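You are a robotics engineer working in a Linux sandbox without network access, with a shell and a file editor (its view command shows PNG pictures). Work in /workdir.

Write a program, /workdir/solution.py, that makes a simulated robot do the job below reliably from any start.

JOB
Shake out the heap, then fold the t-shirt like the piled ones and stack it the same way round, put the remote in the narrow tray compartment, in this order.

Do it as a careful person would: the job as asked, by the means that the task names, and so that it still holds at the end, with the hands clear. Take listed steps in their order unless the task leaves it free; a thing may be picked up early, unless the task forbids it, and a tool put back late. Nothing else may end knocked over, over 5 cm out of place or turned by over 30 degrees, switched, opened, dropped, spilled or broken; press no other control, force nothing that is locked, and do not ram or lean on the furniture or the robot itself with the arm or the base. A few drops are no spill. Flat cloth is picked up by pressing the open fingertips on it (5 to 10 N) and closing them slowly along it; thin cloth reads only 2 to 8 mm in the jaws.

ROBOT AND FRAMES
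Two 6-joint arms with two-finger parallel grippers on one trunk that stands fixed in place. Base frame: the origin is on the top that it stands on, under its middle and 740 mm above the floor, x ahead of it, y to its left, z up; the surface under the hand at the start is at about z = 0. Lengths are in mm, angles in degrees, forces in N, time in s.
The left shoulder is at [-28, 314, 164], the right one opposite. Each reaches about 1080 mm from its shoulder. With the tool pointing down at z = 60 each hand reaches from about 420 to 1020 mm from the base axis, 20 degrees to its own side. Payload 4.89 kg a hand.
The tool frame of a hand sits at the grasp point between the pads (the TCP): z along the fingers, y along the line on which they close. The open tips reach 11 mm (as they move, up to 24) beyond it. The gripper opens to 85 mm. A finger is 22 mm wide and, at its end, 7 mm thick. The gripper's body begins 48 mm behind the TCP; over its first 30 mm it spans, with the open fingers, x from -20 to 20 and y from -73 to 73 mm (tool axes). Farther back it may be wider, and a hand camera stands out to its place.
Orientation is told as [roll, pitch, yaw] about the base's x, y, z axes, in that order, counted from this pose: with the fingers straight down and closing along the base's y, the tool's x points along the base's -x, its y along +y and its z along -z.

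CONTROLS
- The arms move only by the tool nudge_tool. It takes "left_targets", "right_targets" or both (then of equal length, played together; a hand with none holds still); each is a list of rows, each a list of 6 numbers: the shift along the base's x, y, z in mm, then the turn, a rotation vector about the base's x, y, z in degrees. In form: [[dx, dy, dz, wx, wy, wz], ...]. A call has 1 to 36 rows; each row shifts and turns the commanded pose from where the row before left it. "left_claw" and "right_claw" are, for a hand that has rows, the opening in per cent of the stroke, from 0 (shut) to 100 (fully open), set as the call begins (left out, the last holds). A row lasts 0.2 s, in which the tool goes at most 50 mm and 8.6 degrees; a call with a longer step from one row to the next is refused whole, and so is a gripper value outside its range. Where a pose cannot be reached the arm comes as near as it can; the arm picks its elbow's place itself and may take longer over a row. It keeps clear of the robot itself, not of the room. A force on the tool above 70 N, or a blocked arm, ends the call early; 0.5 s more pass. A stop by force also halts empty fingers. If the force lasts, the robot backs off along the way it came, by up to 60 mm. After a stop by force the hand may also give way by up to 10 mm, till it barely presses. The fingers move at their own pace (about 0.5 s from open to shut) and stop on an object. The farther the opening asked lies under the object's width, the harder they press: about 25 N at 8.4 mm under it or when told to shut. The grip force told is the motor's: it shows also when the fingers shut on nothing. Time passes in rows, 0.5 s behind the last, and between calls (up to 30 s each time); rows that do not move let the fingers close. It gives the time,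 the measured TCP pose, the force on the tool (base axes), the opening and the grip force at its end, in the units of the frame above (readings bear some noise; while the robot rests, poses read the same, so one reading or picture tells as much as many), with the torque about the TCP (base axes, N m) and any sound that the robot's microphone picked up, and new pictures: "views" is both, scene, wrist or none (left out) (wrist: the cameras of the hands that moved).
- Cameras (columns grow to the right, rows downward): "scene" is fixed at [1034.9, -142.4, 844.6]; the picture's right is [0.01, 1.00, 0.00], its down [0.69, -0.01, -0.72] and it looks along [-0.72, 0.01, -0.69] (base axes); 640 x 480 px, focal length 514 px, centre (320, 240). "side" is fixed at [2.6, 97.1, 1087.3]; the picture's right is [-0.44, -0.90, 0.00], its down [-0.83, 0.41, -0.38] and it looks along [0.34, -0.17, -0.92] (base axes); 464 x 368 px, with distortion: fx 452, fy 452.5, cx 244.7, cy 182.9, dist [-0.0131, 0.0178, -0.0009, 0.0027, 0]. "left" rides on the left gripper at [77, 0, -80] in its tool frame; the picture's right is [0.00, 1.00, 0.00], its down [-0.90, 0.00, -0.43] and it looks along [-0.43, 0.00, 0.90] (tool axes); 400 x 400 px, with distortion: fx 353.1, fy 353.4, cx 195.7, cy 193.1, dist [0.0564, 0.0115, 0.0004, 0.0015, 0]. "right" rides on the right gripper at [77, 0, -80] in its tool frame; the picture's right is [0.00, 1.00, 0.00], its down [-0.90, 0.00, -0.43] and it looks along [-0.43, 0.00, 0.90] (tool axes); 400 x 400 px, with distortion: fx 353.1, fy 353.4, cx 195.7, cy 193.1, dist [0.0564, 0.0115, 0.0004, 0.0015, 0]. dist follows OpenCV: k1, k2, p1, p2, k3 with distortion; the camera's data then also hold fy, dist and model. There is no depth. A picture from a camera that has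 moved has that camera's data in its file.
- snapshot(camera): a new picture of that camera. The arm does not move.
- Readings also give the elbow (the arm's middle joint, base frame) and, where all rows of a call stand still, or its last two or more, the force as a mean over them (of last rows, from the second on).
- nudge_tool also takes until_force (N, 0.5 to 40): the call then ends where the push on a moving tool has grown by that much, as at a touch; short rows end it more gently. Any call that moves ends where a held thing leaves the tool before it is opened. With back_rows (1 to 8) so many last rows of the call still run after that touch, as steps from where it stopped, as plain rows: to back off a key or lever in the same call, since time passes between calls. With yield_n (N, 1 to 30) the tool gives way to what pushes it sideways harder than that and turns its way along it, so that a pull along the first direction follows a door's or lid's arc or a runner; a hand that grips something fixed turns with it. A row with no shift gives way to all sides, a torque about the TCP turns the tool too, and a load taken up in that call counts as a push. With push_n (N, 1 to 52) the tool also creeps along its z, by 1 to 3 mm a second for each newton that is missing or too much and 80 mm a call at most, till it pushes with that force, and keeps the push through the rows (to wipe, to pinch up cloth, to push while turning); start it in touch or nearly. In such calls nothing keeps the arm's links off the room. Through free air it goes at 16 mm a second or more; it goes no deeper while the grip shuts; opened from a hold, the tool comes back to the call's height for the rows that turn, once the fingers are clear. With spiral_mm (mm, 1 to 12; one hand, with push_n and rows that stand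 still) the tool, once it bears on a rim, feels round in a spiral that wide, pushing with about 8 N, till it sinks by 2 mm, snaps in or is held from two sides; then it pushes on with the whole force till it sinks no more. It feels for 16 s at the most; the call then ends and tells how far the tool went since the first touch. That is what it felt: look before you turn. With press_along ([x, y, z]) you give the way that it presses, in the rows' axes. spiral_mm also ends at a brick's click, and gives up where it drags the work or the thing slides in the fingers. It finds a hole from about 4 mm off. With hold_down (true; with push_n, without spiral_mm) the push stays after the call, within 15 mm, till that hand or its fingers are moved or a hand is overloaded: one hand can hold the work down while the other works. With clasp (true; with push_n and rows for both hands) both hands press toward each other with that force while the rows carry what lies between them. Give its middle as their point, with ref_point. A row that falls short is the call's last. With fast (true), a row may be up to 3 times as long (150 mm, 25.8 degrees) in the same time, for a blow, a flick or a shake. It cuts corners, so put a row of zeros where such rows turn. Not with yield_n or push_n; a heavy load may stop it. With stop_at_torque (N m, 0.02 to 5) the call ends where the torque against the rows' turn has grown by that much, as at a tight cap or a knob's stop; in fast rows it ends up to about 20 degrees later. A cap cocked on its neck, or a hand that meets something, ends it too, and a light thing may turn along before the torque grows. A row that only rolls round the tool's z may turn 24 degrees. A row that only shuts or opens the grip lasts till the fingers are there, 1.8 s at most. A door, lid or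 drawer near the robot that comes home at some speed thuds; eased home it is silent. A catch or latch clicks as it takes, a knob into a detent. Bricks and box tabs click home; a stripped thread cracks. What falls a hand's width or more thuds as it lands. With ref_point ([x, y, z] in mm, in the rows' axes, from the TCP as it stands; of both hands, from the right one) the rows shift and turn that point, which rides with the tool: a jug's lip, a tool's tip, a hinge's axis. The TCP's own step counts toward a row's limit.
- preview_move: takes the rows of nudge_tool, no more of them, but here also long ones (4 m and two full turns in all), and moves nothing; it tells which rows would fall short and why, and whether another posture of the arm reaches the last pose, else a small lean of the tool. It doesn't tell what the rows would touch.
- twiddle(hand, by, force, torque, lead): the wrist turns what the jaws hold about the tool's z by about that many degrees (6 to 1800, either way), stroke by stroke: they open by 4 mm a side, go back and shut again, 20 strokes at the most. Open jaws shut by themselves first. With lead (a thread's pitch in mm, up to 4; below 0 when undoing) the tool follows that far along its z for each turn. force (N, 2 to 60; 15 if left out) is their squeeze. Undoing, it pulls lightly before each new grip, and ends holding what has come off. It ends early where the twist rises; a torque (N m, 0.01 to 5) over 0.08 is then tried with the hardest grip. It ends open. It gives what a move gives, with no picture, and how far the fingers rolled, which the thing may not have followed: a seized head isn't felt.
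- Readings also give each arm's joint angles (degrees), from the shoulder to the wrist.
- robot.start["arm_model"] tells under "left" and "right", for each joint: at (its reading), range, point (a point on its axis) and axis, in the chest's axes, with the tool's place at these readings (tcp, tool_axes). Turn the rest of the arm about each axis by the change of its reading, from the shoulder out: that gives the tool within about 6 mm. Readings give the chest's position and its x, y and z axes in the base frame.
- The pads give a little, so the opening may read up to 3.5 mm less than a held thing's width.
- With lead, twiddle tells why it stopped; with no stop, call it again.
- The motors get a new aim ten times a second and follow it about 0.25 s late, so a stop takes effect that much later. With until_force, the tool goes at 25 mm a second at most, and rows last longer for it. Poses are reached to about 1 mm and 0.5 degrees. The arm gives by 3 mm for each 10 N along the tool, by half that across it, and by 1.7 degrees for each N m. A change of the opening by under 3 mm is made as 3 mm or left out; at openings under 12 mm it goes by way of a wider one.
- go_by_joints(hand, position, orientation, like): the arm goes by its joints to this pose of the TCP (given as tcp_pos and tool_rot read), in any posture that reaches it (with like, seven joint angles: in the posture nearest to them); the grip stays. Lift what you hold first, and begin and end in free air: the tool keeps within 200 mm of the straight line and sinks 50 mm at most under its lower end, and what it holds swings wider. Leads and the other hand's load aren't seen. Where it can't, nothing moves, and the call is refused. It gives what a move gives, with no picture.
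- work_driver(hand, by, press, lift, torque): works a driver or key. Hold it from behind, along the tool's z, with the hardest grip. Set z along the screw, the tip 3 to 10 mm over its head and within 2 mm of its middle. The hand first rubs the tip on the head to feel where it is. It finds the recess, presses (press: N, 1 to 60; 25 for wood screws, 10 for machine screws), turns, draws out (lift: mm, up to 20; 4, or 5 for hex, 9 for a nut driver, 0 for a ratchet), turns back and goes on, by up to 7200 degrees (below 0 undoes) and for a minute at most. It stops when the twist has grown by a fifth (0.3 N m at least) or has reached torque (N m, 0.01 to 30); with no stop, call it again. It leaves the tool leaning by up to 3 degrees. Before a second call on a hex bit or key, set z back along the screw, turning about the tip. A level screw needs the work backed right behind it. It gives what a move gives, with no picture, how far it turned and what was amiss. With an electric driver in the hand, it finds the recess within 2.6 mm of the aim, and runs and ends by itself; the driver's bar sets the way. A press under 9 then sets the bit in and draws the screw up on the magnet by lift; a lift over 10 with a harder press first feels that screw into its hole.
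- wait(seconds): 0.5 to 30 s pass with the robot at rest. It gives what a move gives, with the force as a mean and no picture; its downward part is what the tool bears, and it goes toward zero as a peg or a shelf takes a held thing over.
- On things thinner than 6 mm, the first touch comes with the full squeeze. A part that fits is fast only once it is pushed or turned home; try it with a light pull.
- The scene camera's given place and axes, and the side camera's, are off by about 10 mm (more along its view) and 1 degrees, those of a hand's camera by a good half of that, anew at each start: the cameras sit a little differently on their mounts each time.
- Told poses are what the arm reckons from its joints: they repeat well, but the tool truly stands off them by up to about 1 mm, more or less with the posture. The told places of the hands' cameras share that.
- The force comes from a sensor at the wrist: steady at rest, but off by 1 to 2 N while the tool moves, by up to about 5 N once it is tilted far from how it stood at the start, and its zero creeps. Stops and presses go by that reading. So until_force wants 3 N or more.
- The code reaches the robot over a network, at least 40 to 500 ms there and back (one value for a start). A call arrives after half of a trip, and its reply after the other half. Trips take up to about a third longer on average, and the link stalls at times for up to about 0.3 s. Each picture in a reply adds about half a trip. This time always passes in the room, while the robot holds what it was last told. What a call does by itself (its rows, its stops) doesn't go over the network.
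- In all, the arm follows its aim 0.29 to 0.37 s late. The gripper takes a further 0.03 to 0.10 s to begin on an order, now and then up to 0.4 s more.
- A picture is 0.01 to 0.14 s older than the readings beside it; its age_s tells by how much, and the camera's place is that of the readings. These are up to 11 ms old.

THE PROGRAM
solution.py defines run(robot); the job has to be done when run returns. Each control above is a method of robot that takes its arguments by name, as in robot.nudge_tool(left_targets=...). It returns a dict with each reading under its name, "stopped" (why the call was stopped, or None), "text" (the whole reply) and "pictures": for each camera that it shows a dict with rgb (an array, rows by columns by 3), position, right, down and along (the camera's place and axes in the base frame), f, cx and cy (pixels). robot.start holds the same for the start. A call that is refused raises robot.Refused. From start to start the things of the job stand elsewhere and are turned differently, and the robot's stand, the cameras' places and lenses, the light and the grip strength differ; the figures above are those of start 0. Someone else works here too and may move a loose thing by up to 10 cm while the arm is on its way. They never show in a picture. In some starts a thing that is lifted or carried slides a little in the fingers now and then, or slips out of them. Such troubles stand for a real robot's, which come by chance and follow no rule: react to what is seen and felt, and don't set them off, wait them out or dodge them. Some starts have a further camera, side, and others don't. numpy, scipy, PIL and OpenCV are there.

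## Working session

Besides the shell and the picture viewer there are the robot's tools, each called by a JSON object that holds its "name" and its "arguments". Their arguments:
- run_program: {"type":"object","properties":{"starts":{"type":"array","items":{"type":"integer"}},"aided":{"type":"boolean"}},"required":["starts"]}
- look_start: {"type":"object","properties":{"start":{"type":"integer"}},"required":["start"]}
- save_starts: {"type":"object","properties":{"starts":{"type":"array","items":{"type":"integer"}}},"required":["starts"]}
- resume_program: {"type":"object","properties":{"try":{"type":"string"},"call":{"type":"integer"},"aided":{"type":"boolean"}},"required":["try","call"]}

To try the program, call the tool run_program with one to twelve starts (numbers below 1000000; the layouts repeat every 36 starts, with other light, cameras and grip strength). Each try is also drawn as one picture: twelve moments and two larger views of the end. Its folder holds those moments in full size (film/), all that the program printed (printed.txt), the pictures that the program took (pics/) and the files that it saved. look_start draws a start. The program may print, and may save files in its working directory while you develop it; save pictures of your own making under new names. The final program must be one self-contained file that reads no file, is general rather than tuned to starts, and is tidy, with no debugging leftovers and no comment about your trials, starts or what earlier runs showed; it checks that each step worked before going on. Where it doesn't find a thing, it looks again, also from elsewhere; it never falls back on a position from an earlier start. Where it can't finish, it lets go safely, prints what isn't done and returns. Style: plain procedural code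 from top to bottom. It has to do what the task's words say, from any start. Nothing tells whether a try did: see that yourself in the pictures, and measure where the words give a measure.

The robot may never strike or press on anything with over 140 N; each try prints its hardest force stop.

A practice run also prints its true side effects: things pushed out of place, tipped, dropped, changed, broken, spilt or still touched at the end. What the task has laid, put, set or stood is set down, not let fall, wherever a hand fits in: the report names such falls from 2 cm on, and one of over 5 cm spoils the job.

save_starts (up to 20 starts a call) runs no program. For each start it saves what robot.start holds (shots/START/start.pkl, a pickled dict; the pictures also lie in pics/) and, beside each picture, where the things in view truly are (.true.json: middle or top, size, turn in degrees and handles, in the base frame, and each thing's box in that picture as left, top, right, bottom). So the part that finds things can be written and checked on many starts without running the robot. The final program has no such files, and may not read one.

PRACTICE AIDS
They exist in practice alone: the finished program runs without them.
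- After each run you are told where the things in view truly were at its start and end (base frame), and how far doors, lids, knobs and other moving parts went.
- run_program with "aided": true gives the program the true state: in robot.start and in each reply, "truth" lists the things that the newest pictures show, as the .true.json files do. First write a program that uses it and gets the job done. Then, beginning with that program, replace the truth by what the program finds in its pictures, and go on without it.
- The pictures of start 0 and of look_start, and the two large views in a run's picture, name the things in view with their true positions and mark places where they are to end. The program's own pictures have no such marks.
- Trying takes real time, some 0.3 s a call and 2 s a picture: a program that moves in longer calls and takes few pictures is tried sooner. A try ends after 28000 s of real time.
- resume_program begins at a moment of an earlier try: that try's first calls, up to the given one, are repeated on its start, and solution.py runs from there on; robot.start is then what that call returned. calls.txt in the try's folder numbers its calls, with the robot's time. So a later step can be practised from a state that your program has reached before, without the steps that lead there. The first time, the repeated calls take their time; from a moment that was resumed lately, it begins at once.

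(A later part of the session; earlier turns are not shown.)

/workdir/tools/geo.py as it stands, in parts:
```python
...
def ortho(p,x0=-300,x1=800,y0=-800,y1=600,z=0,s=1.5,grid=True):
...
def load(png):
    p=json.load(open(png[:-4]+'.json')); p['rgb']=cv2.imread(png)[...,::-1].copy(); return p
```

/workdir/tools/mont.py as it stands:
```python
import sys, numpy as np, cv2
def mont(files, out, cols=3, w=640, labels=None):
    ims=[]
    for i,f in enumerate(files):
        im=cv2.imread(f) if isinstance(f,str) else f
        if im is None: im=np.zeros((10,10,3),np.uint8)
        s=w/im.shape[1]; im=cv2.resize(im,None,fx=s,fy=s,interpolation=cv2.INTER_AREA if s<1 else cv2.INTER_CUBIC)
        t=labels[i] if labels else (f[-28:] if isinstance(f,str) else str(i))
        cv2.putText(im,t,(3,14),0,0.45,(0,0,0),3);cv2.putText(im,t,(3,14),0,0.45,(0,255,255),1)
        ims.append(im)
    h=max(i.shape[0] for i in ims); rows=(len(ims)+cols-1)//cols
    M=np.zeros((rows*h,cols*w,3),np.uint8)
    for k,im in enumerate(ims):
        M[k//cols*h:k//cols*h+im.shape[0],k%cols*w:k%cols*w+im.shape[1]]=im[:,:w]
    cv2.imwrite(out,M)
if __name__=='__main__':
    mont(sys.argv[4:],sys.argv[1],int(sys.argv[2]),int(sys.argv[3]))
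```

{"name": "resume_program", "arguments": {"try": "006_start0", "call": 28, "aided": true}}

```text
start 0: the program ran to its end; ended at 128 s after 20 calls; force stops 0; side effects: none; picture: runs/007_start0/film.png
truly, at the start (base frame, mm): teal t-shirt middle [351.0, -204.0, 32.0], its own corners (two of the hem, then the upper outer ends) [[436.0, -189.0, 2.0], [359.0, -208.0, 1.0], [303.0, -106.0, 1.0], [408.0, -278.0, 1.0]], the middle of its top edge [261.0, -177.0, 2.0], 20% lying open; remote middle [447.0, -530.0, 13.0], turned 69.0 degrees; narrow tray compartment top [474.0, 258.0, 4.0], turned 87.0 degrees; folded t-shirt middle [305.0, 270.0, 35.0], turned 88.0 degrees; show tray middle [339.0, 265.0, 12.0], turned 87.0 degrees; folded t-shirt middle [298.0, 271.0, 14.0], turned 86.0 degrees
truly, at the end (base frame, mm): teal t-shirt middle [368.0, -165.0, 10.0], its own corners (two of the hem, then the upper outer ends) [[463.0, 9.0, 28.0], [302.0, 47.0, 11.0], [366.0, -272.0, 11.0], [384.0, -269.0, 1.0]], the middle of its top edge [381.0, -349.0, 2.0], 53% lying open; remote middle [447.0, -530.0, 13.0], turned 69.0 degrees; narrow tray compartment top [474.0, 258.0, 4.0], turned 87.0 degrees; folded t-shirt middle [305.0, 270.0, 35.0], turned 88.0 degrees; show tray middle [339.0, 265.0, 12.0], turned 87.0 degrees; folded t-shirt middle [298.0, 271.0, 14.0], turned 86.0 degrees
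 the force on the tool changed by as much as was asked; the commanded pose now lies on the row's line, as far along as the tool got
stopped: stopped in row 4 (right hand): the force on the tool changed by as much as was asked; the commanded pose now lies on the row's line, as far along as the tool got
touch | t=110.8 wall=166 | l p=[260.7, 12.4, 26.1] r=[-0.1, -0.1, -84.4] F=[0.4, 0.0, 0.6] o=34.4 g=0 | r p=[293.0, -329.7, 27.3] r=[0.5, 25.2, 95.5] F=[-0.5, 1.0, 4.0] o=34.0 g=0
shut | t=116.5 wall=201 | l p=[261.0, 11.9, 26.7] r=[-0.1, -0.1, -84.4] F=[0.4, 0.3, 2.4] o=2.5 g=25 | r p=[293.3, -329.2, 28.0] r=[0.7, 25.1, 95.6] F=[-0.4, 0.7, 5.2] o=3.2 g=5
t: 116.5
left_tcp_pos: [261.0, 11.9, 26.7]
left_tool_rot: [-0.1, -0.1, -84.4]
left_wrist_force: [0.4, 0.3, 2.4]
left_mean force: [0.35, 0.37, 2.31]
left_torque: [-0.03, 0.05, 0.01]
left_opening: 2.5
left_grip_force: 24.9
left_joint angles: [46.6, 12.8, 0.0, 129.4, 142.3, 89.9, -37.8]
left_elbow: [120.1, 347.0, 578.1]
right_tcp_pos: [293.3, -329.2, 28.0]
right_tool_rot: [0.7, 25.1, 95.6]
right_wrist_force: [-0.4, 0.7, 5.2]
right_mean force: [-0.02, 0.93, 5.06]
right_torque: [0.0, 0.0, -0.02]
right_opening: 3.2
right_grip_force: 5.1
right_joint angles: [13.8, -5.8, 0.0, 153.6, 143.2, 114.7, -80.7]
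right_elbow: [17.1, -423.1, 587.0]
left joints allow a turn about the tool's z of: [130.0, -210.0]
right joints allow a turn about the tool's z of: [250.0, -90.0]
chest position: [-0.0, 0.2, 164.1]
chest axes: [[1.0, 0.0, 0.0001], [0.0, 1.0, 0.0], [-0.0001, 0.0, 1.0]]
lifted | t=118.7 wall=217 | l p=[380.2, 24.0, 174.0] r=[-0.1, -0.1, -84.4] F=[-0.6, 0.0, -0.9] o=2.5 g=25 | r p=[412.6, -319.1, 173.6] r=[0.1, 25.1, 95.5] F=[0.1, 0.8, 1.2] o=3.2 g=5
   own [[459, 8, 27], [364, 56, 93], [367, -272, 29], [383, -269, 1]] neck [420.0, -347.0, 53.0] open 0.3 top 163.0 ctr [402.0, -161.0, 50.0]
laid | t=121.1 wall=235 | l p=[256.3, 12.3, 29.8] r=[0.2, 0.0, -84.4] F=[0.3, 0.4, -0.1] o=2.5 g=25 | r p=[289.0, -329.9, 30.0] r=[0.0, 25.1, 95.4] F=[1.1, 0.6, 1.8] o=3.2 g=4
   own [[463, 9, 28], [301, 45, 12], [365, -273, 11], [384, -269, 1]] neck [381.0, -350.0, 2.0] open 0.53 top 32.0 ctr [367.0, -165.0, 10.0]
side | t=128.1 wall=253 | l p=[450.2, 229.4, 330.1] r=[-0.1, 0.2, -90.2] F=[0.3, -0.2, -0.5] o=20.3 g=0 | r p=[391.0, -160.1, 429.3] r=[0.1, 25.1, 0.3] F=[-0.7, -0.7, -1.6] o=85.1 g=0
   own [[463, 9, 28], [302, 47, 11], [366, -272, 11], [384, -269, 1]] neck [381.0, -349.0, 2.0] open 0.53 top 33.0 ctr [368.0, -165.0, 10.0]
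```

```bash
cd /workdir; cat > tools/last.sh <<'E'
#!/bin/bash
# last.sh [cols] [w] [pattern]
d=$(ls -d /workdir/runs/*/ | tail -1); cd $d/pics
python3 /workdir/tools/mont.py /workdir/viz/a.png ${1:-5} ${2:-400} $(ls *.png | grep -v '^000_' | grep -E "${3:-.}" | tail -20)
E
chmod +x tools/last.sh; cat runs/007*/printed.txt | grep -v "^stopped" | cut -c1-230 | head -42; tools/last.sh
```

```text
begin | t=78.9 wall=0 | l p=[449.7, 249.2, 349.3] r=[-0.1, 0.4, -90.3] F=[-0.1, 0.2, -0.7] o=24.9 g=0 | r p=[379.7, -159.9, 499.1] r=[0.1, 25.0, -0.1] F=[-1.1, -0.7, -1.7] o=85.1 g=0
   own [[492, 9, 7], [192, 33, 21], [163, -286, 7], [575, -243, -52]] neck [394.0, -332.0, 2.0] open 0.83 top 27.0 ctr [366.0, -158.0, 5.0]
touch | t=85.5 wall=30 | l p=[432.3, 29.2, 28.5] r=[-0.2, -0.2, -84.4] F=[-0.6, 0.3, 1.7] o=33.6 g=0 | r p=[464.5, -306.7, 25.9] r=[0.1, 0.4, 95.3] F=[-0.2, 0.3, 3.2] o=34.0 g=1
shut | t=91.2 wall=75 | l p=[432.4, 28.9, 28.9] r=[-0.2, -0.3, -84.4] F=[-0.8, 0.4, 2.9] o=6.5 g=2 | r p=[464.1, -306.9, 27.0] r=[0.1, 0.5, 95.3] F=[-1.2, 0.0, 3.9] o=6.8 g=4
t: 91.2
left_tcp_pos: [432.4, 28.9, 28.9]
left_tool_rot: [-0.2, -0.3, -84.4]
left_wrist_force: [-0.8, 0.4, 2.9]
left_mean force: [-0.81, 0.27, 2.77]
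left_torque: [-0.07, 0.0, -0.01]
left_opening: 6.5
left_grip_force: 2.1
left_joint angles: [31.9, 21.6, 0.0, 115.6, 137.3, 89.7, -52.5]
left_elbow: [189.2, 331.1, 558.9]
right_tcp_pos: [464.1, -306.9, 27.0]
right_tool_rot: [0.1, 0.5, 95.3]
right_wrist_force: [-1.2, 0.0, 3.9]
right_mean force: [-1.25, 0.03, 4.28]
right_torque: [0.0, -0.02, -0.01]
right_opening: 6.8
right_grip_force: 4.5
right_joint angles: [-2.7, 8.8, 0.0, 134.6, 143.3, 90.5, -98.0]
right_elbow: [125.0, -416.0, 584.1]
left joints allow a turn about the tool's z of: [120.0, -220.0]
right joints allow a turn about the tool's z of: [270.0, -70.0]
chest position: [-0.0, 0.2, 164.1]
chest axes: [[1.0, 0.0, 0.0001], [0.0, 1.0, 0.0], [-0.0001, 0.0, 1.0]]
lifted | t=93.6 wall=93 | l p=[312.3, 18.1, 173.8] r=[-0.1, 0.2, -84.4] F=[0.4, 0.0, -0.7] o=2.9 g=24 | r p=[343.9, -317.7, 172.9] r=[0.1, -0.2, 95.3] F=[0.1, 0.8, -0.5] o=4.0 g=25
   own [[345, -29, 132], [201, 44, 18], [163, -285, 6], [374, -280, 13]] neck [331.0, -350.0, 79.0] open 0.43 top 168.0 ctr [302.0, -167.0, 61.0]
laid | t=95.9 wall=110 | l p=[436.7, 29.2, 24.5] r=[-45.4, -0.4, -84.5] F=[-3.0, -1.8, 8.9] o=2.5 g=24 | r p=[468.8, -307.2, 24.9] r=[45.4, -0.5, 95.6] F=[-4.9, -1.7, 10.3] o=3.6 g=25
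   own [[448, -5, 14], [201, 48, 16], [163, -285, 6], [383, -269, 1]] neck [398.0, -347.0, 2.0] open 0.65 top 31.0 ctr [345.0, -163.0, 8.0]
side | t=104.4 wall=144 | l p=[449.0, 229.3, 330.1] r=[0.1, 0.1, -89.9] F=[0.2, -0.2, -1.0] o=19.6 g=0 | r p=[390.4, -160.8, 429.1] r=[0.1, 25.0, 0.0] F=[-0.4, -0.9, -1.4] o=85.1 g=0
   own [[461, 0, 25], [201, 47, 16], [163, -285, 6], [384, -269, 1]] neck [397.0, -348.0, 2.0] open 0.71 top 29.0 ctr [346.0, -163.0, 8.0]
touch | t=110.8 wall=166 | l p=[260.7, 12.4, 26.1] r=[-0.1, -0.1, -84.4] F=[0.4, 0.0, 0.6] o=34.4 g=0 | r p=[293.0, -329.7, 27.3] r=[0.5, 25.2, 95.5] F=[-0.5, 1.0, 4.0] o=34.0 g=0
shut | t=116.5 wall=201 | l p=[261.0, 11.9, 26.7] r=[-0.1, -0.1, -84.4] F=[0.4, 0.3, 2.4] o=2.5 g=25 | r p=[293.3, -329.2, 28.0] r=[0.7, 25.1, 95.6] F=[-0.4, 0.7, 5.2] o=3.2 g=5
t: 116.5
left_tcp_pos: [261.0, 11.9, 26.7]
left_tool_rot: [-0.1, -0.1, -84.4]
left_wrist_force: [0.4, 0.3, 2.4]
left_mean force: [0.35, 0.37, 2.31]
left_torque: [-0.03, 0.05, 0.01]
left_opening: 2.5
```

View /workdir/viz/a.png

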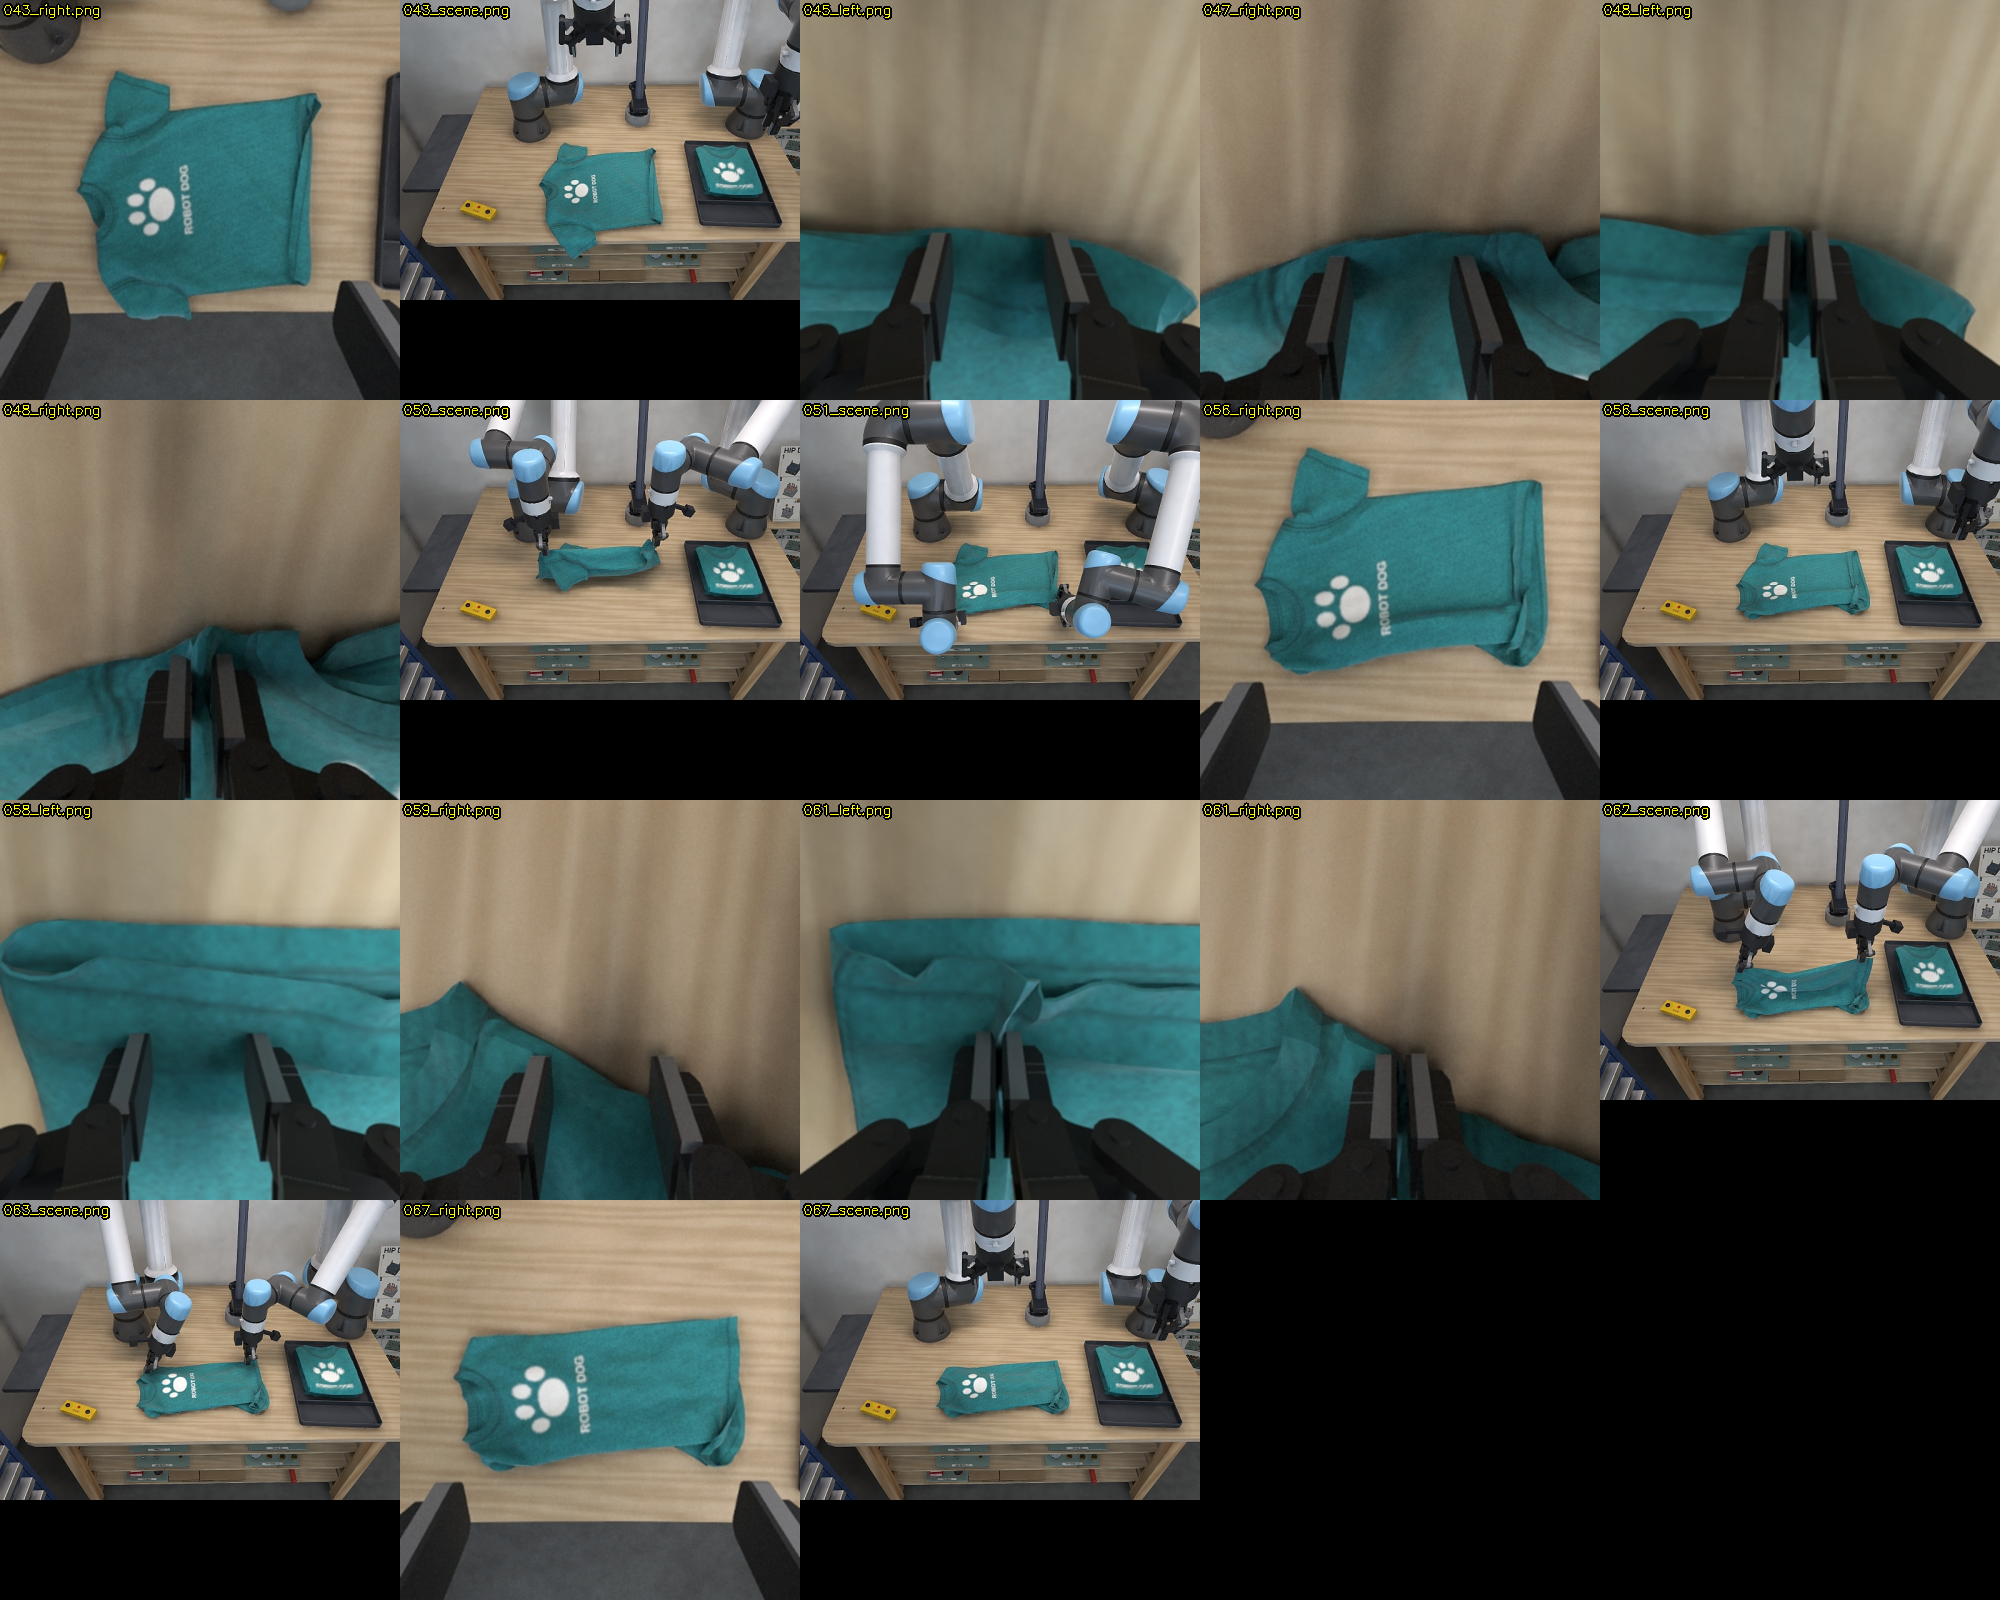

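```bash
cd /workdir; tail -2 runs/007_start0/calls.txt; python3 - <<'E'
import sys; sys.path.insert(0,'tools')
from geo import *; from mont import mont
a=ortho(load('runs/007_start0/pics/067_right.png'),200,550,-400,100,z=10,s=0.55)
cv2.imwrite('viz/a.png',a)
E
```

```text
47 126.8 s nudge_tool
48 128.1 s nudge_tool
```

View /workdir/viz/a.png

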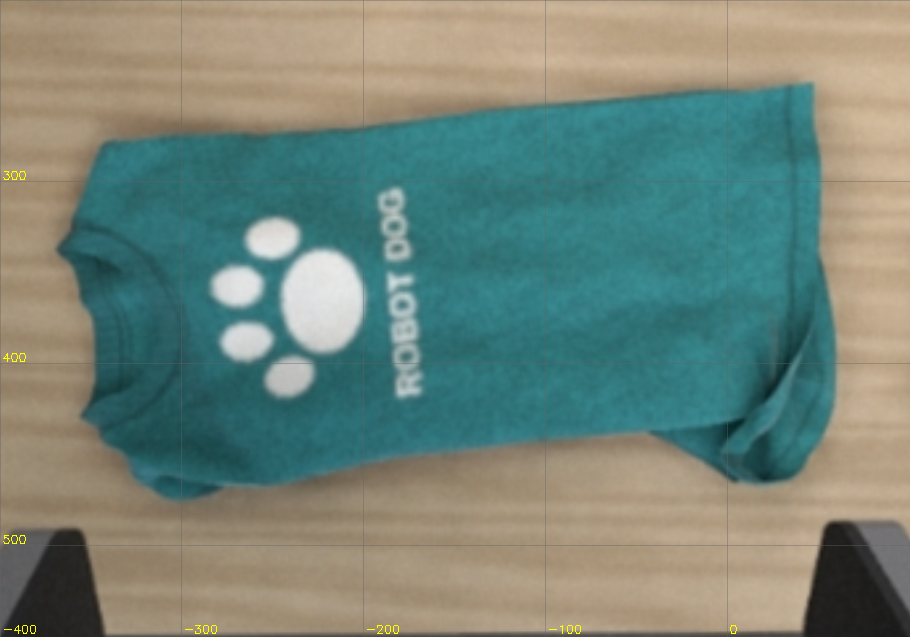

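```bash
cd /workdir && ls && ls src tools runs && cat src/base.py
```

```text
pics
runs
shots
solution.py
src
start0
tools
viz
runs:
003_start0
004_start0
004_start1
004_start3
004_start4
005_start0
006_start0
007_start0

src:
base.py
e1.py
e2.py
e3.py
e4.py
e5.py
kin.py

tools:
dry.py
geo.py
last.sh
mont.py
ws.py
ws2.py
import time
import numpy as np
import cv2
from scipy.spatial.transform import Rotation, Slerp

DOWN = np.diag([-1.0, 1.0, -1.0])
S = {}

def tool(yaw=0.0, pitch=0.0, roll=0.0):
    return Rotation.from_euler("xyz", [roll, pitch, yaw], degrees=True).as_matrix() @ DOWN

def keep(reply):
    S["now"] = reply
    return reply

def pos(hand):
    return np.array(S["now"][hand + "_tcp_pos"], float)

def rot(hand):
    r = S["now"][hand + "_tool_rot"]
    return tool(r[2], r[1], r[0])

def rows_through(hand, poses):
    p0, r0 = pos(hand), rot(hand)
    rows = []
    for p, r in poses:
        turn = Rotation.from_matrix(r @ r0.T).as_rotvec(degrees=True)
        rows.append([float(v) for v in np.r_[np.asarray(p, float) - p0, turn]])
        p0, r0 = np.asarray(p, float), r
    return rows

def follow(paths, claws=None, **opt):
    n = max(len(p) for p in paths.values())
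    paths = {h: p + [p[-1]] * (n - len(p)) for h, p in paths.items()}
    rows = {h: rows_through(h, p) for h, p in paths.items()}
    views = opt.pop("views", None)
    for i in range(0, n, 36):
        args = {h + "_targets": r[i:i + 36] for h, r in rows.items()}
        if i == 0:
            args.update({h + "_claw": float(np.clip(c / 0.85, 0, 100)) for h, c in (claws or {}).items()})
        if views and i + 36 >= n:
            args["views"] = views
        reply = keep(S["robot"].nudge_tool(**args, **opt))
        if reply["stopped"]:
            print("stopped:", reply["stopped"])
            break
    return reply

def go(step=45.0, turn=8.0, claws=None, opt=None, **goals):
    """goals: hand=[(p, R), ...] waypoints, equal in number for both hands"""
    goals = {h: (g if isinstance(g, list) else [g]) for h, g in goals.items()}
    paths = {h: [] for h in goals}
    at = {h: (pos(h), rot(h)) for h in goals}
    for k in range(max(len(g) for g in goals.values())):
        legs = {}
        for h, g in goals.items():
            p, r = g[min(k, len(g) - 1)]
            p = at[h][0] if p is None else np.asarray(p, float)
            r = at[h][1] if r is None else r
            legs[h] = (p, r, Rotation.from_matrix(r @ at[h][1].T).as_rotvec(degrees=True))
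        n = max(1, *[int(np.ceil(max(np.linalg.norm(p - at[h][0]) / step, np.linalg.norm(w) / turn))) for h, (p, r, w) in legs.items()])
        for h, (p, r, w) in legs.items():
            for i in range(1, n + 1):
                paths[h].append((at[h][0] + (p - at[h][0]) * i / n, Rotation.from_rotvec(w * i / n, degrees=True).as_matrix() @ at[h][1]))
            at[h] = (p, r)
    return follow(paths, claws, **(opt or {}))

def still(hands, n=3, claws=None, **opt):
    return follow({h: [(pos(h), rot(h))] * n for h in hands}, claws, **opt)

def snap(cam):
    return S["robot"].snapshot(camera=cam)["pictures"][cam]

def show(tag=""):
    r = S["now"]
    print(tag, "t=%.1f wall=%.0f" % (r["t"], time.time() - S["t0"]), *["%s p=%s r=%s F=%s o=%.1f g=%.0f" % (h[0], r[h + "_tcp_pos"], r[h + "_tool_rot"], r[h + "_wrist_force"], r[h + "_opening"], r[h + "_grip_force"]) for h in ("left", "right")], sep=" | ")

def begin(robot):
    S["robot"], S["now"], S["t0"] = robot, robot.start, time.time()

def truth(reply):
    for t in reply.get("truth", []) if isinstance(reply.get("truth"), list) else reply.get("truth", {}).get("things", []):
        if "teal" in t["name"]:
            return t

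def tip_reach(opening):
    return 24.0 - 56.7 + np.sqrt(57.0 ** 2 - (opening / 2 - 6) ** 2)

def tr(tag):
    t = truth(S["now"])
    show(tag)
    if t: print("   own", [[int(v) for v in c] for c in t["own_corners"]], "neck", t["neck"], "open", t["lies_open"], "top", t["top_z"], "ctr", t["centre"])
    return t

def pinch(opening=45.0, force=6.0, **spots):
    hands = list(spots)
    z = tip_reach(opening)
    go(claws={h: opening for h in hands}, **{h: [([p[0], p[1], 90], r), ([p[0], p[1], z + 8], r)] for h, (p, r) in spots.items()})
    follow({h: [(pos(h) - [0, 0, 4 * i], rot(h)) for i in range(1, 5)] for h in hands}, until_force=force)
    show("touch")
    still(hands, 4, claws={h: 0 for h in hands}, push_n=force, views="both")
    show("shut")

def lean(yaw, toward, angle):
    """Tool with its wrist leaning by angle toward the compass direction 'toward'."""
    a = np.radians(toward)
    return Rotation.from_rotvec(np.radians(angle) * np.array([-np.sin(a), np.cos(a), 0])).as_matrix() @ tool(yaw)

def pinch2(opening=36.0, force=5.0, **spots):
    hands = list(spots)
    z = tip_reach(opening)
    go(claws={h: opening for h in hands}, **{h: [([p[0], p[1], 100], r), ([p[0], p[1], z + 9], r)] for h, (p, r) in spots.items()})
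    for h in hands:
        follow({h: [(pos(h) - [0, 0, 4 * i], rot(h)) for i in range(1, 5)]}, until_force=force + 1, views="wrist")
    show("touch")
    still(hands, 1, claws={h: 0 for h in hands}, views="wrist")
    show("shut")

def photo(tag):
    l = pos("left"); r = pos("right")
    go(left=[(l + [0, 0, 70], None), ([450, 230, 330], tool(-90))], right=[(r + [10, 0, 70], None), ([390, -160, 430], tool(0, 25))])
    still(["right"], 1, claws={"right": 85}, views="both"); tr(tag)
```

```bash
cd /workdir && cat src/kin.py src/e4.py src/e5.py && cat tools/dry.py tools/geo.py tools/last.sh tools/mont.py
```

```text
JOINTS = [0, 1, 3, 4, 5, 6]

def spin(axis, angle):
    x, y, z = axis
    k = np.array([[0, -z, y], [z, 0, -x], [-y, x, 0]])
    return np.eye(3) + np.sin(angle) * k + (1 - np.cos(angle)) * k @ k

def arm_chain(hand, q):
    """Joint points, joint axes, TCP and tool axes of an arm at the joint angles q."""
    m = S["arms"][hand]
    r, t = np.eye(3), S["chest"].copy()
    points, axes = [], []
    for j, angle in zip(JOINTS, q):
        point, axis = r @ m["point"][j] + t, r @ m["axis"][j]
        axis /= np.linalg.norm(axis)
        points.append(point)
        axes.append(axis)
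        turn = spin(axis, np.radians(angle - m["at"][j]))
        r, t = turn @ r, turn @ (t - point) + point
    return np.array(points), np.array(axes), r @ m["tcp"] + t, r @ np.array(m["tool_axes"]).T

def joints_for(hand, p, r, q):
    """Joint angles near q that bring the tool to the pose, or None."""
    q = np.array(q, float)
    for _ in range(40):
        points, axes, tcp, axes_now = arm_chain(hand, q)
        err = np.r_[(p - tcp) / 300, Rotation.from_matrix(r @ axes_now.T).as_rotvec()]
        if np.linalg.norm(err) < 2e-3:
            limits = np.array(S["arms"][hand]["range"])[JOINTS]
            return q if np.all(q > limits[:, 0] + 2) and np.all(q < limits[:, 1] - 2) else None
        jac = np.r_[np.cross(axes, tcp - points).T / 300, axes.T]
        dq = jac.T @ np.linalg.solve(jac @ jac.T + 1e-4 * np.eye(6), err)
        q += np.degrees(dq) * min(1, 0.4 / np.abs(dq).max())
    return None

def arm_balls(hand, q, opening=40.0):
    """The arm as balls (x, y, z, radius); the first ten are its fixed foot and shoulder."""
    p, a, tcp, r = arm_chain(hand, q)
    side = p[1] - p[0]
    side /= np.linalg.norm(side)
    elbow = p[2] + 131 * side
    centre = tcp - 242 * r[:, 2]
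    out = (centre - p[4]) / 100
    w = opening / 2
    limbs = [(p[0] - [0, 0, 110], p[0] + [0, 0, 10], 70, 5), (p[0], p[1] + 15 * side, 65, 5),
             (p[1], elbow, 50, 9), (elbow + 15 * side, p[2], 62, 4), (p[2], p[3], 45, 9),
             (p[3] - 10 * side, p[4], 45, 4), (p[4] - 10 * out, centre, 45, 4),
             (centre - 10 * r[:, 2], tcp - 95 * r[:, 2], 44, 5),
             (tcp + r @ [0, -w - 12, -55], tcp + r @ [0, w + 12, -55], 25, 4),
             (tcp + r @ [55, 0, -110], tcp + r @ [85, 0, -92], 26, 2),
             (tcp + r @ [0, -w - 4, -5], tcp + r @ [0, w + 4, -5], 12, 2)]
    return np.vstack([np.c_[np.linspace(s, e, n), np.full(n, radius)] for s, e, radius, n in limbs])

POLE = np.vstack([np.c_[np.linspace([0, 0, 80], [-130, 0, 1000], 24), np.full(24, 22)],
                  [[0, 0, 30, 52], [25, 0, 90, 35], [-60, 0, 80, 40]]])

def gap(a, b):
    return (np.linalg.norm(a[:, None, :3] - b[None, :, :3], axis=2) - a[:, None, 3] - b[None, :, 3]).min()

def room_gaps(b):
    m = b[10:]
    cabinet = np.linalg.norm(np.maximum(0, np.c_[530 - m[:, 0], m[:, 1] + 590, m[:, 2] - 250]), axis=1) - m[:, 3]
    over = np.linalg.norm(np.maximum(0, np.c_[m[:, 0] - 555, m[:, 2]]), axis=1) - m[:, 3]
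    return {"wall": (m[:, 0] - m[:, 3]).min() + 222, "pole": gap(m, POLE), "cabinet": cabinet.min(),
            "table": over[:-2].min() + 15, "self": gap(b[:19], b[36:])}

def run(robot):
    begin(robot)
    t = tr("begin")
    go(claws={"left": 0}, left=[([500, 20, 290], None), ([300, 20, 60], lean(-90, 0, 30))], right=[([500, -385, 290], None), ([300, -385, 60], lean(90, 0, 30))]); tr("laid")
    go(claws={"left": 30, "right": 30}, left=[(None, None), (None, None), ([350, 20, 150], None), ([420, 200, 300], tool(-90))], right=[(None, None), (None, None), ([350, -385, 150], None), ([420, -200, 450], tool(0, 20))], opt=dict(views="both")); t = tr("look")
    own = np.array(t["own_corners"])[:, :2]
    a, b = own[0], own[1]
    if a[1] < b[1]: a, b = b, a
    e = (a - b) / np.linalg.norm(a - b); n = np.array([-e[1], e[0]])
    yaw = np.degrees(np.arctan2(e[1], e[0]))
    pinch2(left=(a - 16 * e + 13 * n, tool(yaw - 180)), right=(b + 16 * e + 13 * n, tool(yaw)))
    d = np.linalg.norm(pos("left") - pos("right")); print("d", d)
    go(left=([420, -130 + d / 2, 420], tool(-90)), right=([420, -130 - d / 2, 420], tool(90)), opt=dict(views="scene")); tr("up")
    follow({h: [(pos(h) + [0, s * 4 * i, 0], rot(h)) for i in range(1, 9)] for h, s in (("left", 1), ("right", -1))}, until_force=3, views="scene"); tr("taut")
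    d = np.linalg.norm(pos("left") - pos("right")) - 4; print("d", d)
    def at(c, ang, z, lt=(0, 0), rt=(0, 0)):
        e = np.array([np.cos(np.radians(ang)), np.sin(np.radians(ang))])
        return ([*(c + e * d / 2), z], lean(ang - 180, *lt)), ([*(c - e * d / 2), z], lean(ang, *rt))
    W = [at(np.array([430, -230]), 45, 420, (100, 25), (30, 20)), at(np.array([390, -330]), 15, 390, (100, 45), (40, 45)), at(np.array([350, -130]), 5, 150, (90, 40), (70, 40)), at(np.array([330, 30]), 0, 28, (90, 35), (90, 35))]
    go(left=[w[0] for w in W[:2]], right=[w[1] for w in W[:2]], opt=dict(views="scene")); tr("start")
    go(left=[w[0] for w in W[2:]], right=[w[1] for w in W[2:]], opt=dict(views="scene")); tr("down")
    still(["left", "right"], 1, claws={"left": 25, "right": 25})
    go(left=[(pos("left") + [0, 40, 60], None), ([450, 250, 350], tool(-90))], right=[(pos("right") + [0, 30, 80], None), ([380, -160, 500], tool(0, 25))])
    still(["right"], 1, claws={"right": 85}, views="both"); tr("end")
    snap("side")

def run(robot):
    begin(robot)
    t = tr("begin")
    u = np.array([-0.095, 0.995, 0]); v = np.array([0.995, 0.095, 0]); o = np.array([369.0, -216, 0]); Z = np.array([0, 0, 1.0])
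    for s in (1, -1):
        A = o + s * 86 * v + (-100 if s > 0 else -106) * u; B = o + s * 86 * v + 238 * u
        base = 0 if s > 0 else 25
        pinch2(opening=34, left=(B, tool(-84.5)), right=(A, lean(95.5, 95, base)))
        print(S["now"]["text"])
        W = [(-30, 70, 0), (-120, 175, 0), (-120, 175, 0), (-70, 95, 20), (-20, 40, 40), (4, 22, 45)]
        def R(h, a):
            r = tool(-84.5) if h == "left" else lean(95.5, 95, base)
            return Rotation.from_rotvec(np.radians(a * (s > 0)) * u).as_matrix() @ r
        P = lambda X, h: [(X + s * d * v + max(z, 22 if s > 0 else 30) * Z, R(h, a)) for d, z, a in W]
        go(step=35, left=P(B, "left")[:3], right=P(A, "right")[:3], opt=dict(views="scene")); tr("lifted")
        go(step=30, left=P(B, "left")[3:], right=P(A, "right")[3:], opt=dict(views="scene")); tr("laid")
        still(["left", "right"], 1, claws={"left": 20, "right": 20})
        go(left=(pos("left") + s * 25 * v + 25 * Z, None), right=(pos("right") + (25 * v if s > 0 else 15 * u) + 25 * Z, None))
        photo("side")
"""Kinematic dry run of solution.py: reports unreachable rows and small gaps."""
import sys,pickle,json,os
G={}; exec(open('/workdir/src/base.py').read()+open('/workdir/src/kin.py').read(),G)
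import numpy as np
from scipy.spatial.transform import Rotation
class Robot:
    class Refused(Exception): pass
    def __init__(s,start=0,poses=None,truth=None,lim=15):
        d=pickle.load(open(f'/workdir/shots/{start}/start.pkl','rb')); s.d=d; s.lim=lim
        G['S']['arms']=d['arm_model'];G['S']['chest']=np.array(d['chest position'])
        s.q={h:np.array(d[h+'_joint angles'])[G['JOINTS']] for h in('left','right')}
        s.o={'left':85,'right':85}; s.t=0; s.n=0; s.truth=truth
        for h,(p,r) in (poses or {}).items():
            _,_,p0,r0=G['arm_chain'](h,s.q[h]); w=Rotation.from_matrix(r@r0.T).as_rotvec()
            for i in range(1,11): s.q[h]=G['joints_for'](h,p0+(np.array(p)-p0)*i/10,Rotation.from_rotvec(w*i/10).as_matrix()@r0,s.q[h])
        s.start=s.reply()
    def reply(s):
        r=dict(s.d); r['t']=s.t
        for h,q in s.q.items():
            _,_,p,R=G['arm_chain'](h,q)
            r[h+'_tcp_pos']=list(p.round(1)); r[h+'_tool_rot']=list(Rotation.from_matrix(R@G['DOWN']).as_euler('xyz',degrees=True).round(1))
            r[h+'_opening']=max(s.o[h],4.0); r[h+'_joint angles']=list(np.insert(q,2,0)); r[h+'_grip_force']=25.0*(s.o[h]==0)
        if s.truth: r['truth']=s.truth
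        return r
    def snapshot(s,camera): return s.reply()
    def wait(s,seconds): s.t+=seconds; return s.reply()
    def nudge_tool(s,**a):
        s.n+=1
        rows={h:a[h+'_targets'] for h in s.q if a.get(h+'_targets')}
        cur={h:G['arm_chain'](h,s.q[h])[2:] for h in rows}; worst={}; stopped=None
        for h in rows:
            if a.get(h+'_claw') is not None: s.o[h]=a[h+'_claw']*0.85
        n=len(list(rows.values())[0]); assert 1<=n<=36; k=3 if a.get('fast') else 1
        for i in range(n):
            for h in rows:
                row=np.array(rows[h][i]); assert np.linalg.norm(row[:3])<=50*k and np.linalg.norm(row[3:])<=8.6*k,(s.n,row)
                cur[h]=(cur[h][0]+row[:3],Rotation.from_rotvec(row[3:],degrees=True).as_matrix()@cur[h][1])
                q=G['joints_for'](h,*cur[h],s.q[h])
                if q is None: worst.setdefault(h+' unreachable',(-99,cur[h][0].round()))
                else: s.q[h]=q
            b={h:G['arm_balls'](h,s.q[h],s.o[h]) for h in s.q}
            g={h+' '+k2:(v,h) for h in rows for k2,v in G['room_gaps'](b[h]).items()}; g['arms']=(G['gap'](b['left'],b['right']),list(rows)[0])
            for k2,(v,h) in g.items():
                if v<s.lim and v<worst.get(k2,(99,))[0]: worst[k2]=(round(float(v)),cur[h][0].round())
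            if a.get('until_force') and i>=1: stopped='the force on the tool changed by as much as was asked'; break
        s.t+=0.2*n+0.8
        if worst: print('  !! call',s.n,worst)
        r=s.reply(); r['stopped']=stopped; return r
import numpy as np, cv2, json, pickle
def project(p, P):
    P=np.asarray(P,float); d=P-np.asarray(p['position'],float)
    x=d@np.asarray(p['right'],float); y=d@np.asarray(p['down'],float); z=d@np.asarray(p['along'],float)
    z=np.where(z<1,np.nan,z)
    x=x/z;y=y/z
    if p.get('dist') is not None:
        k1,k2,p1,p2,k3=p['dist']; r2=x*x+y*y; rad=1+k1*r2+k2*r2**2+k3*r2**3
        x,y=x*rad+2*p1*x*y+p2*(r2+2*x*x), y*rad+p1*(r2+2*y*y)+2*p2*x*y
    return np.stack([p['cx']+p['f']*x,p['cy']+p.get('fy',p['f'])*y],-1)
def ortho(p,x0=-300,x1=800,y0=-800,y1=600,z=0,s=1.5,grid=True):
    xs=np.arange(x0,x1,s);ys=np.arange(y0,y1,s)
    X,Y=np.meshgrid(xs,ys,indexing='ij')
    uv=np.nan_to_num(project(p,np.stack([X,Y,X*0+z],-1)),nan=-9).astype(np.float32)
    im=cv2.remap(p['rgb'],uv[...,0],uv[...,1],cv2.INTER_LINEAR)[...,::-1].copy()
    if grid:
        for x in range(int(np.ceil(x0/100))*100,x1,100):
            r=int((x-x0)/s); im[r]=(im[r]*0.6+100*0.4); cv2.putText(im,str(x),(2,r-2),0,0.4,(0,255,255),1)
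        for y in range(int(np.ceil(y0/100))*100,y1,100):
            c=int((y-y0)/s); im[:,c]=(im[:,c]*0.6+100*0.4); cv2.putText(im,str(y),(c+2,im.shape[0]-4),0,0.4,(0,255,255),1)
    return im
def load(png):
    p=json.load(open(png[:-4]+'.json')); p['rgb']=cv2.imread(png)[...,::-1].copy(); return p
#!/bin/bash
# last.sh [cols] [w] [pattern]
d=$(ls -d /workdir/runs/*/ | tail -1); cd $d/pics
python3 /workdir/tools/mont.py /workdir/viz/a.png ${1:-5} ${2:-400} $(ls *.png | grep -v '^000_' | grep -E "${3:-.}" | tail -20)
import sys, numpy as np, cv2
def mont(files, out, cols=3, w=640, labels=None):
    ims=[]
    for i,f in enumerate(files):
        im=cv2.imread(f) if isinstance(f,str) else f
        if im is None: im=np.zeros((10,10,3),np.uint8)
        s=w/im.shape[1]; im=cv2.resize(im,None,fx=s,fy=s,interpolation=cv2.INTER_AREA if s<1 else cv2.INTER_CUBIC)
        t=labels[i] if labels else (f[-28:] if isinstance(f,str) else str(i))
        cv2.putText(im,t,(3,14),0,0.45,(0,0,0),3);cv2.putText(im,t,(3,14),0,0.45,(0,255,255),1)
        ims.append(im)
    h=max(i.shape[0] for i in ims); rows=(len(ims)+cols-1)//cols
    M=np.zeros((rows*h,cols*w,3),np.uint8)
    for k,im in enumerate(ims):
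        M[k//cols*h:k//cols*h+im.shape[0],k%cols*w:k%cols*w+im.shape[1]]=im[:,:w]
    cv2.imwrite(out,M)
if __name__=='__main__':
    mont(sys.argv[4:],sys.argv[1],int(sys.argv[2]),int(sys.argv[3]))
```

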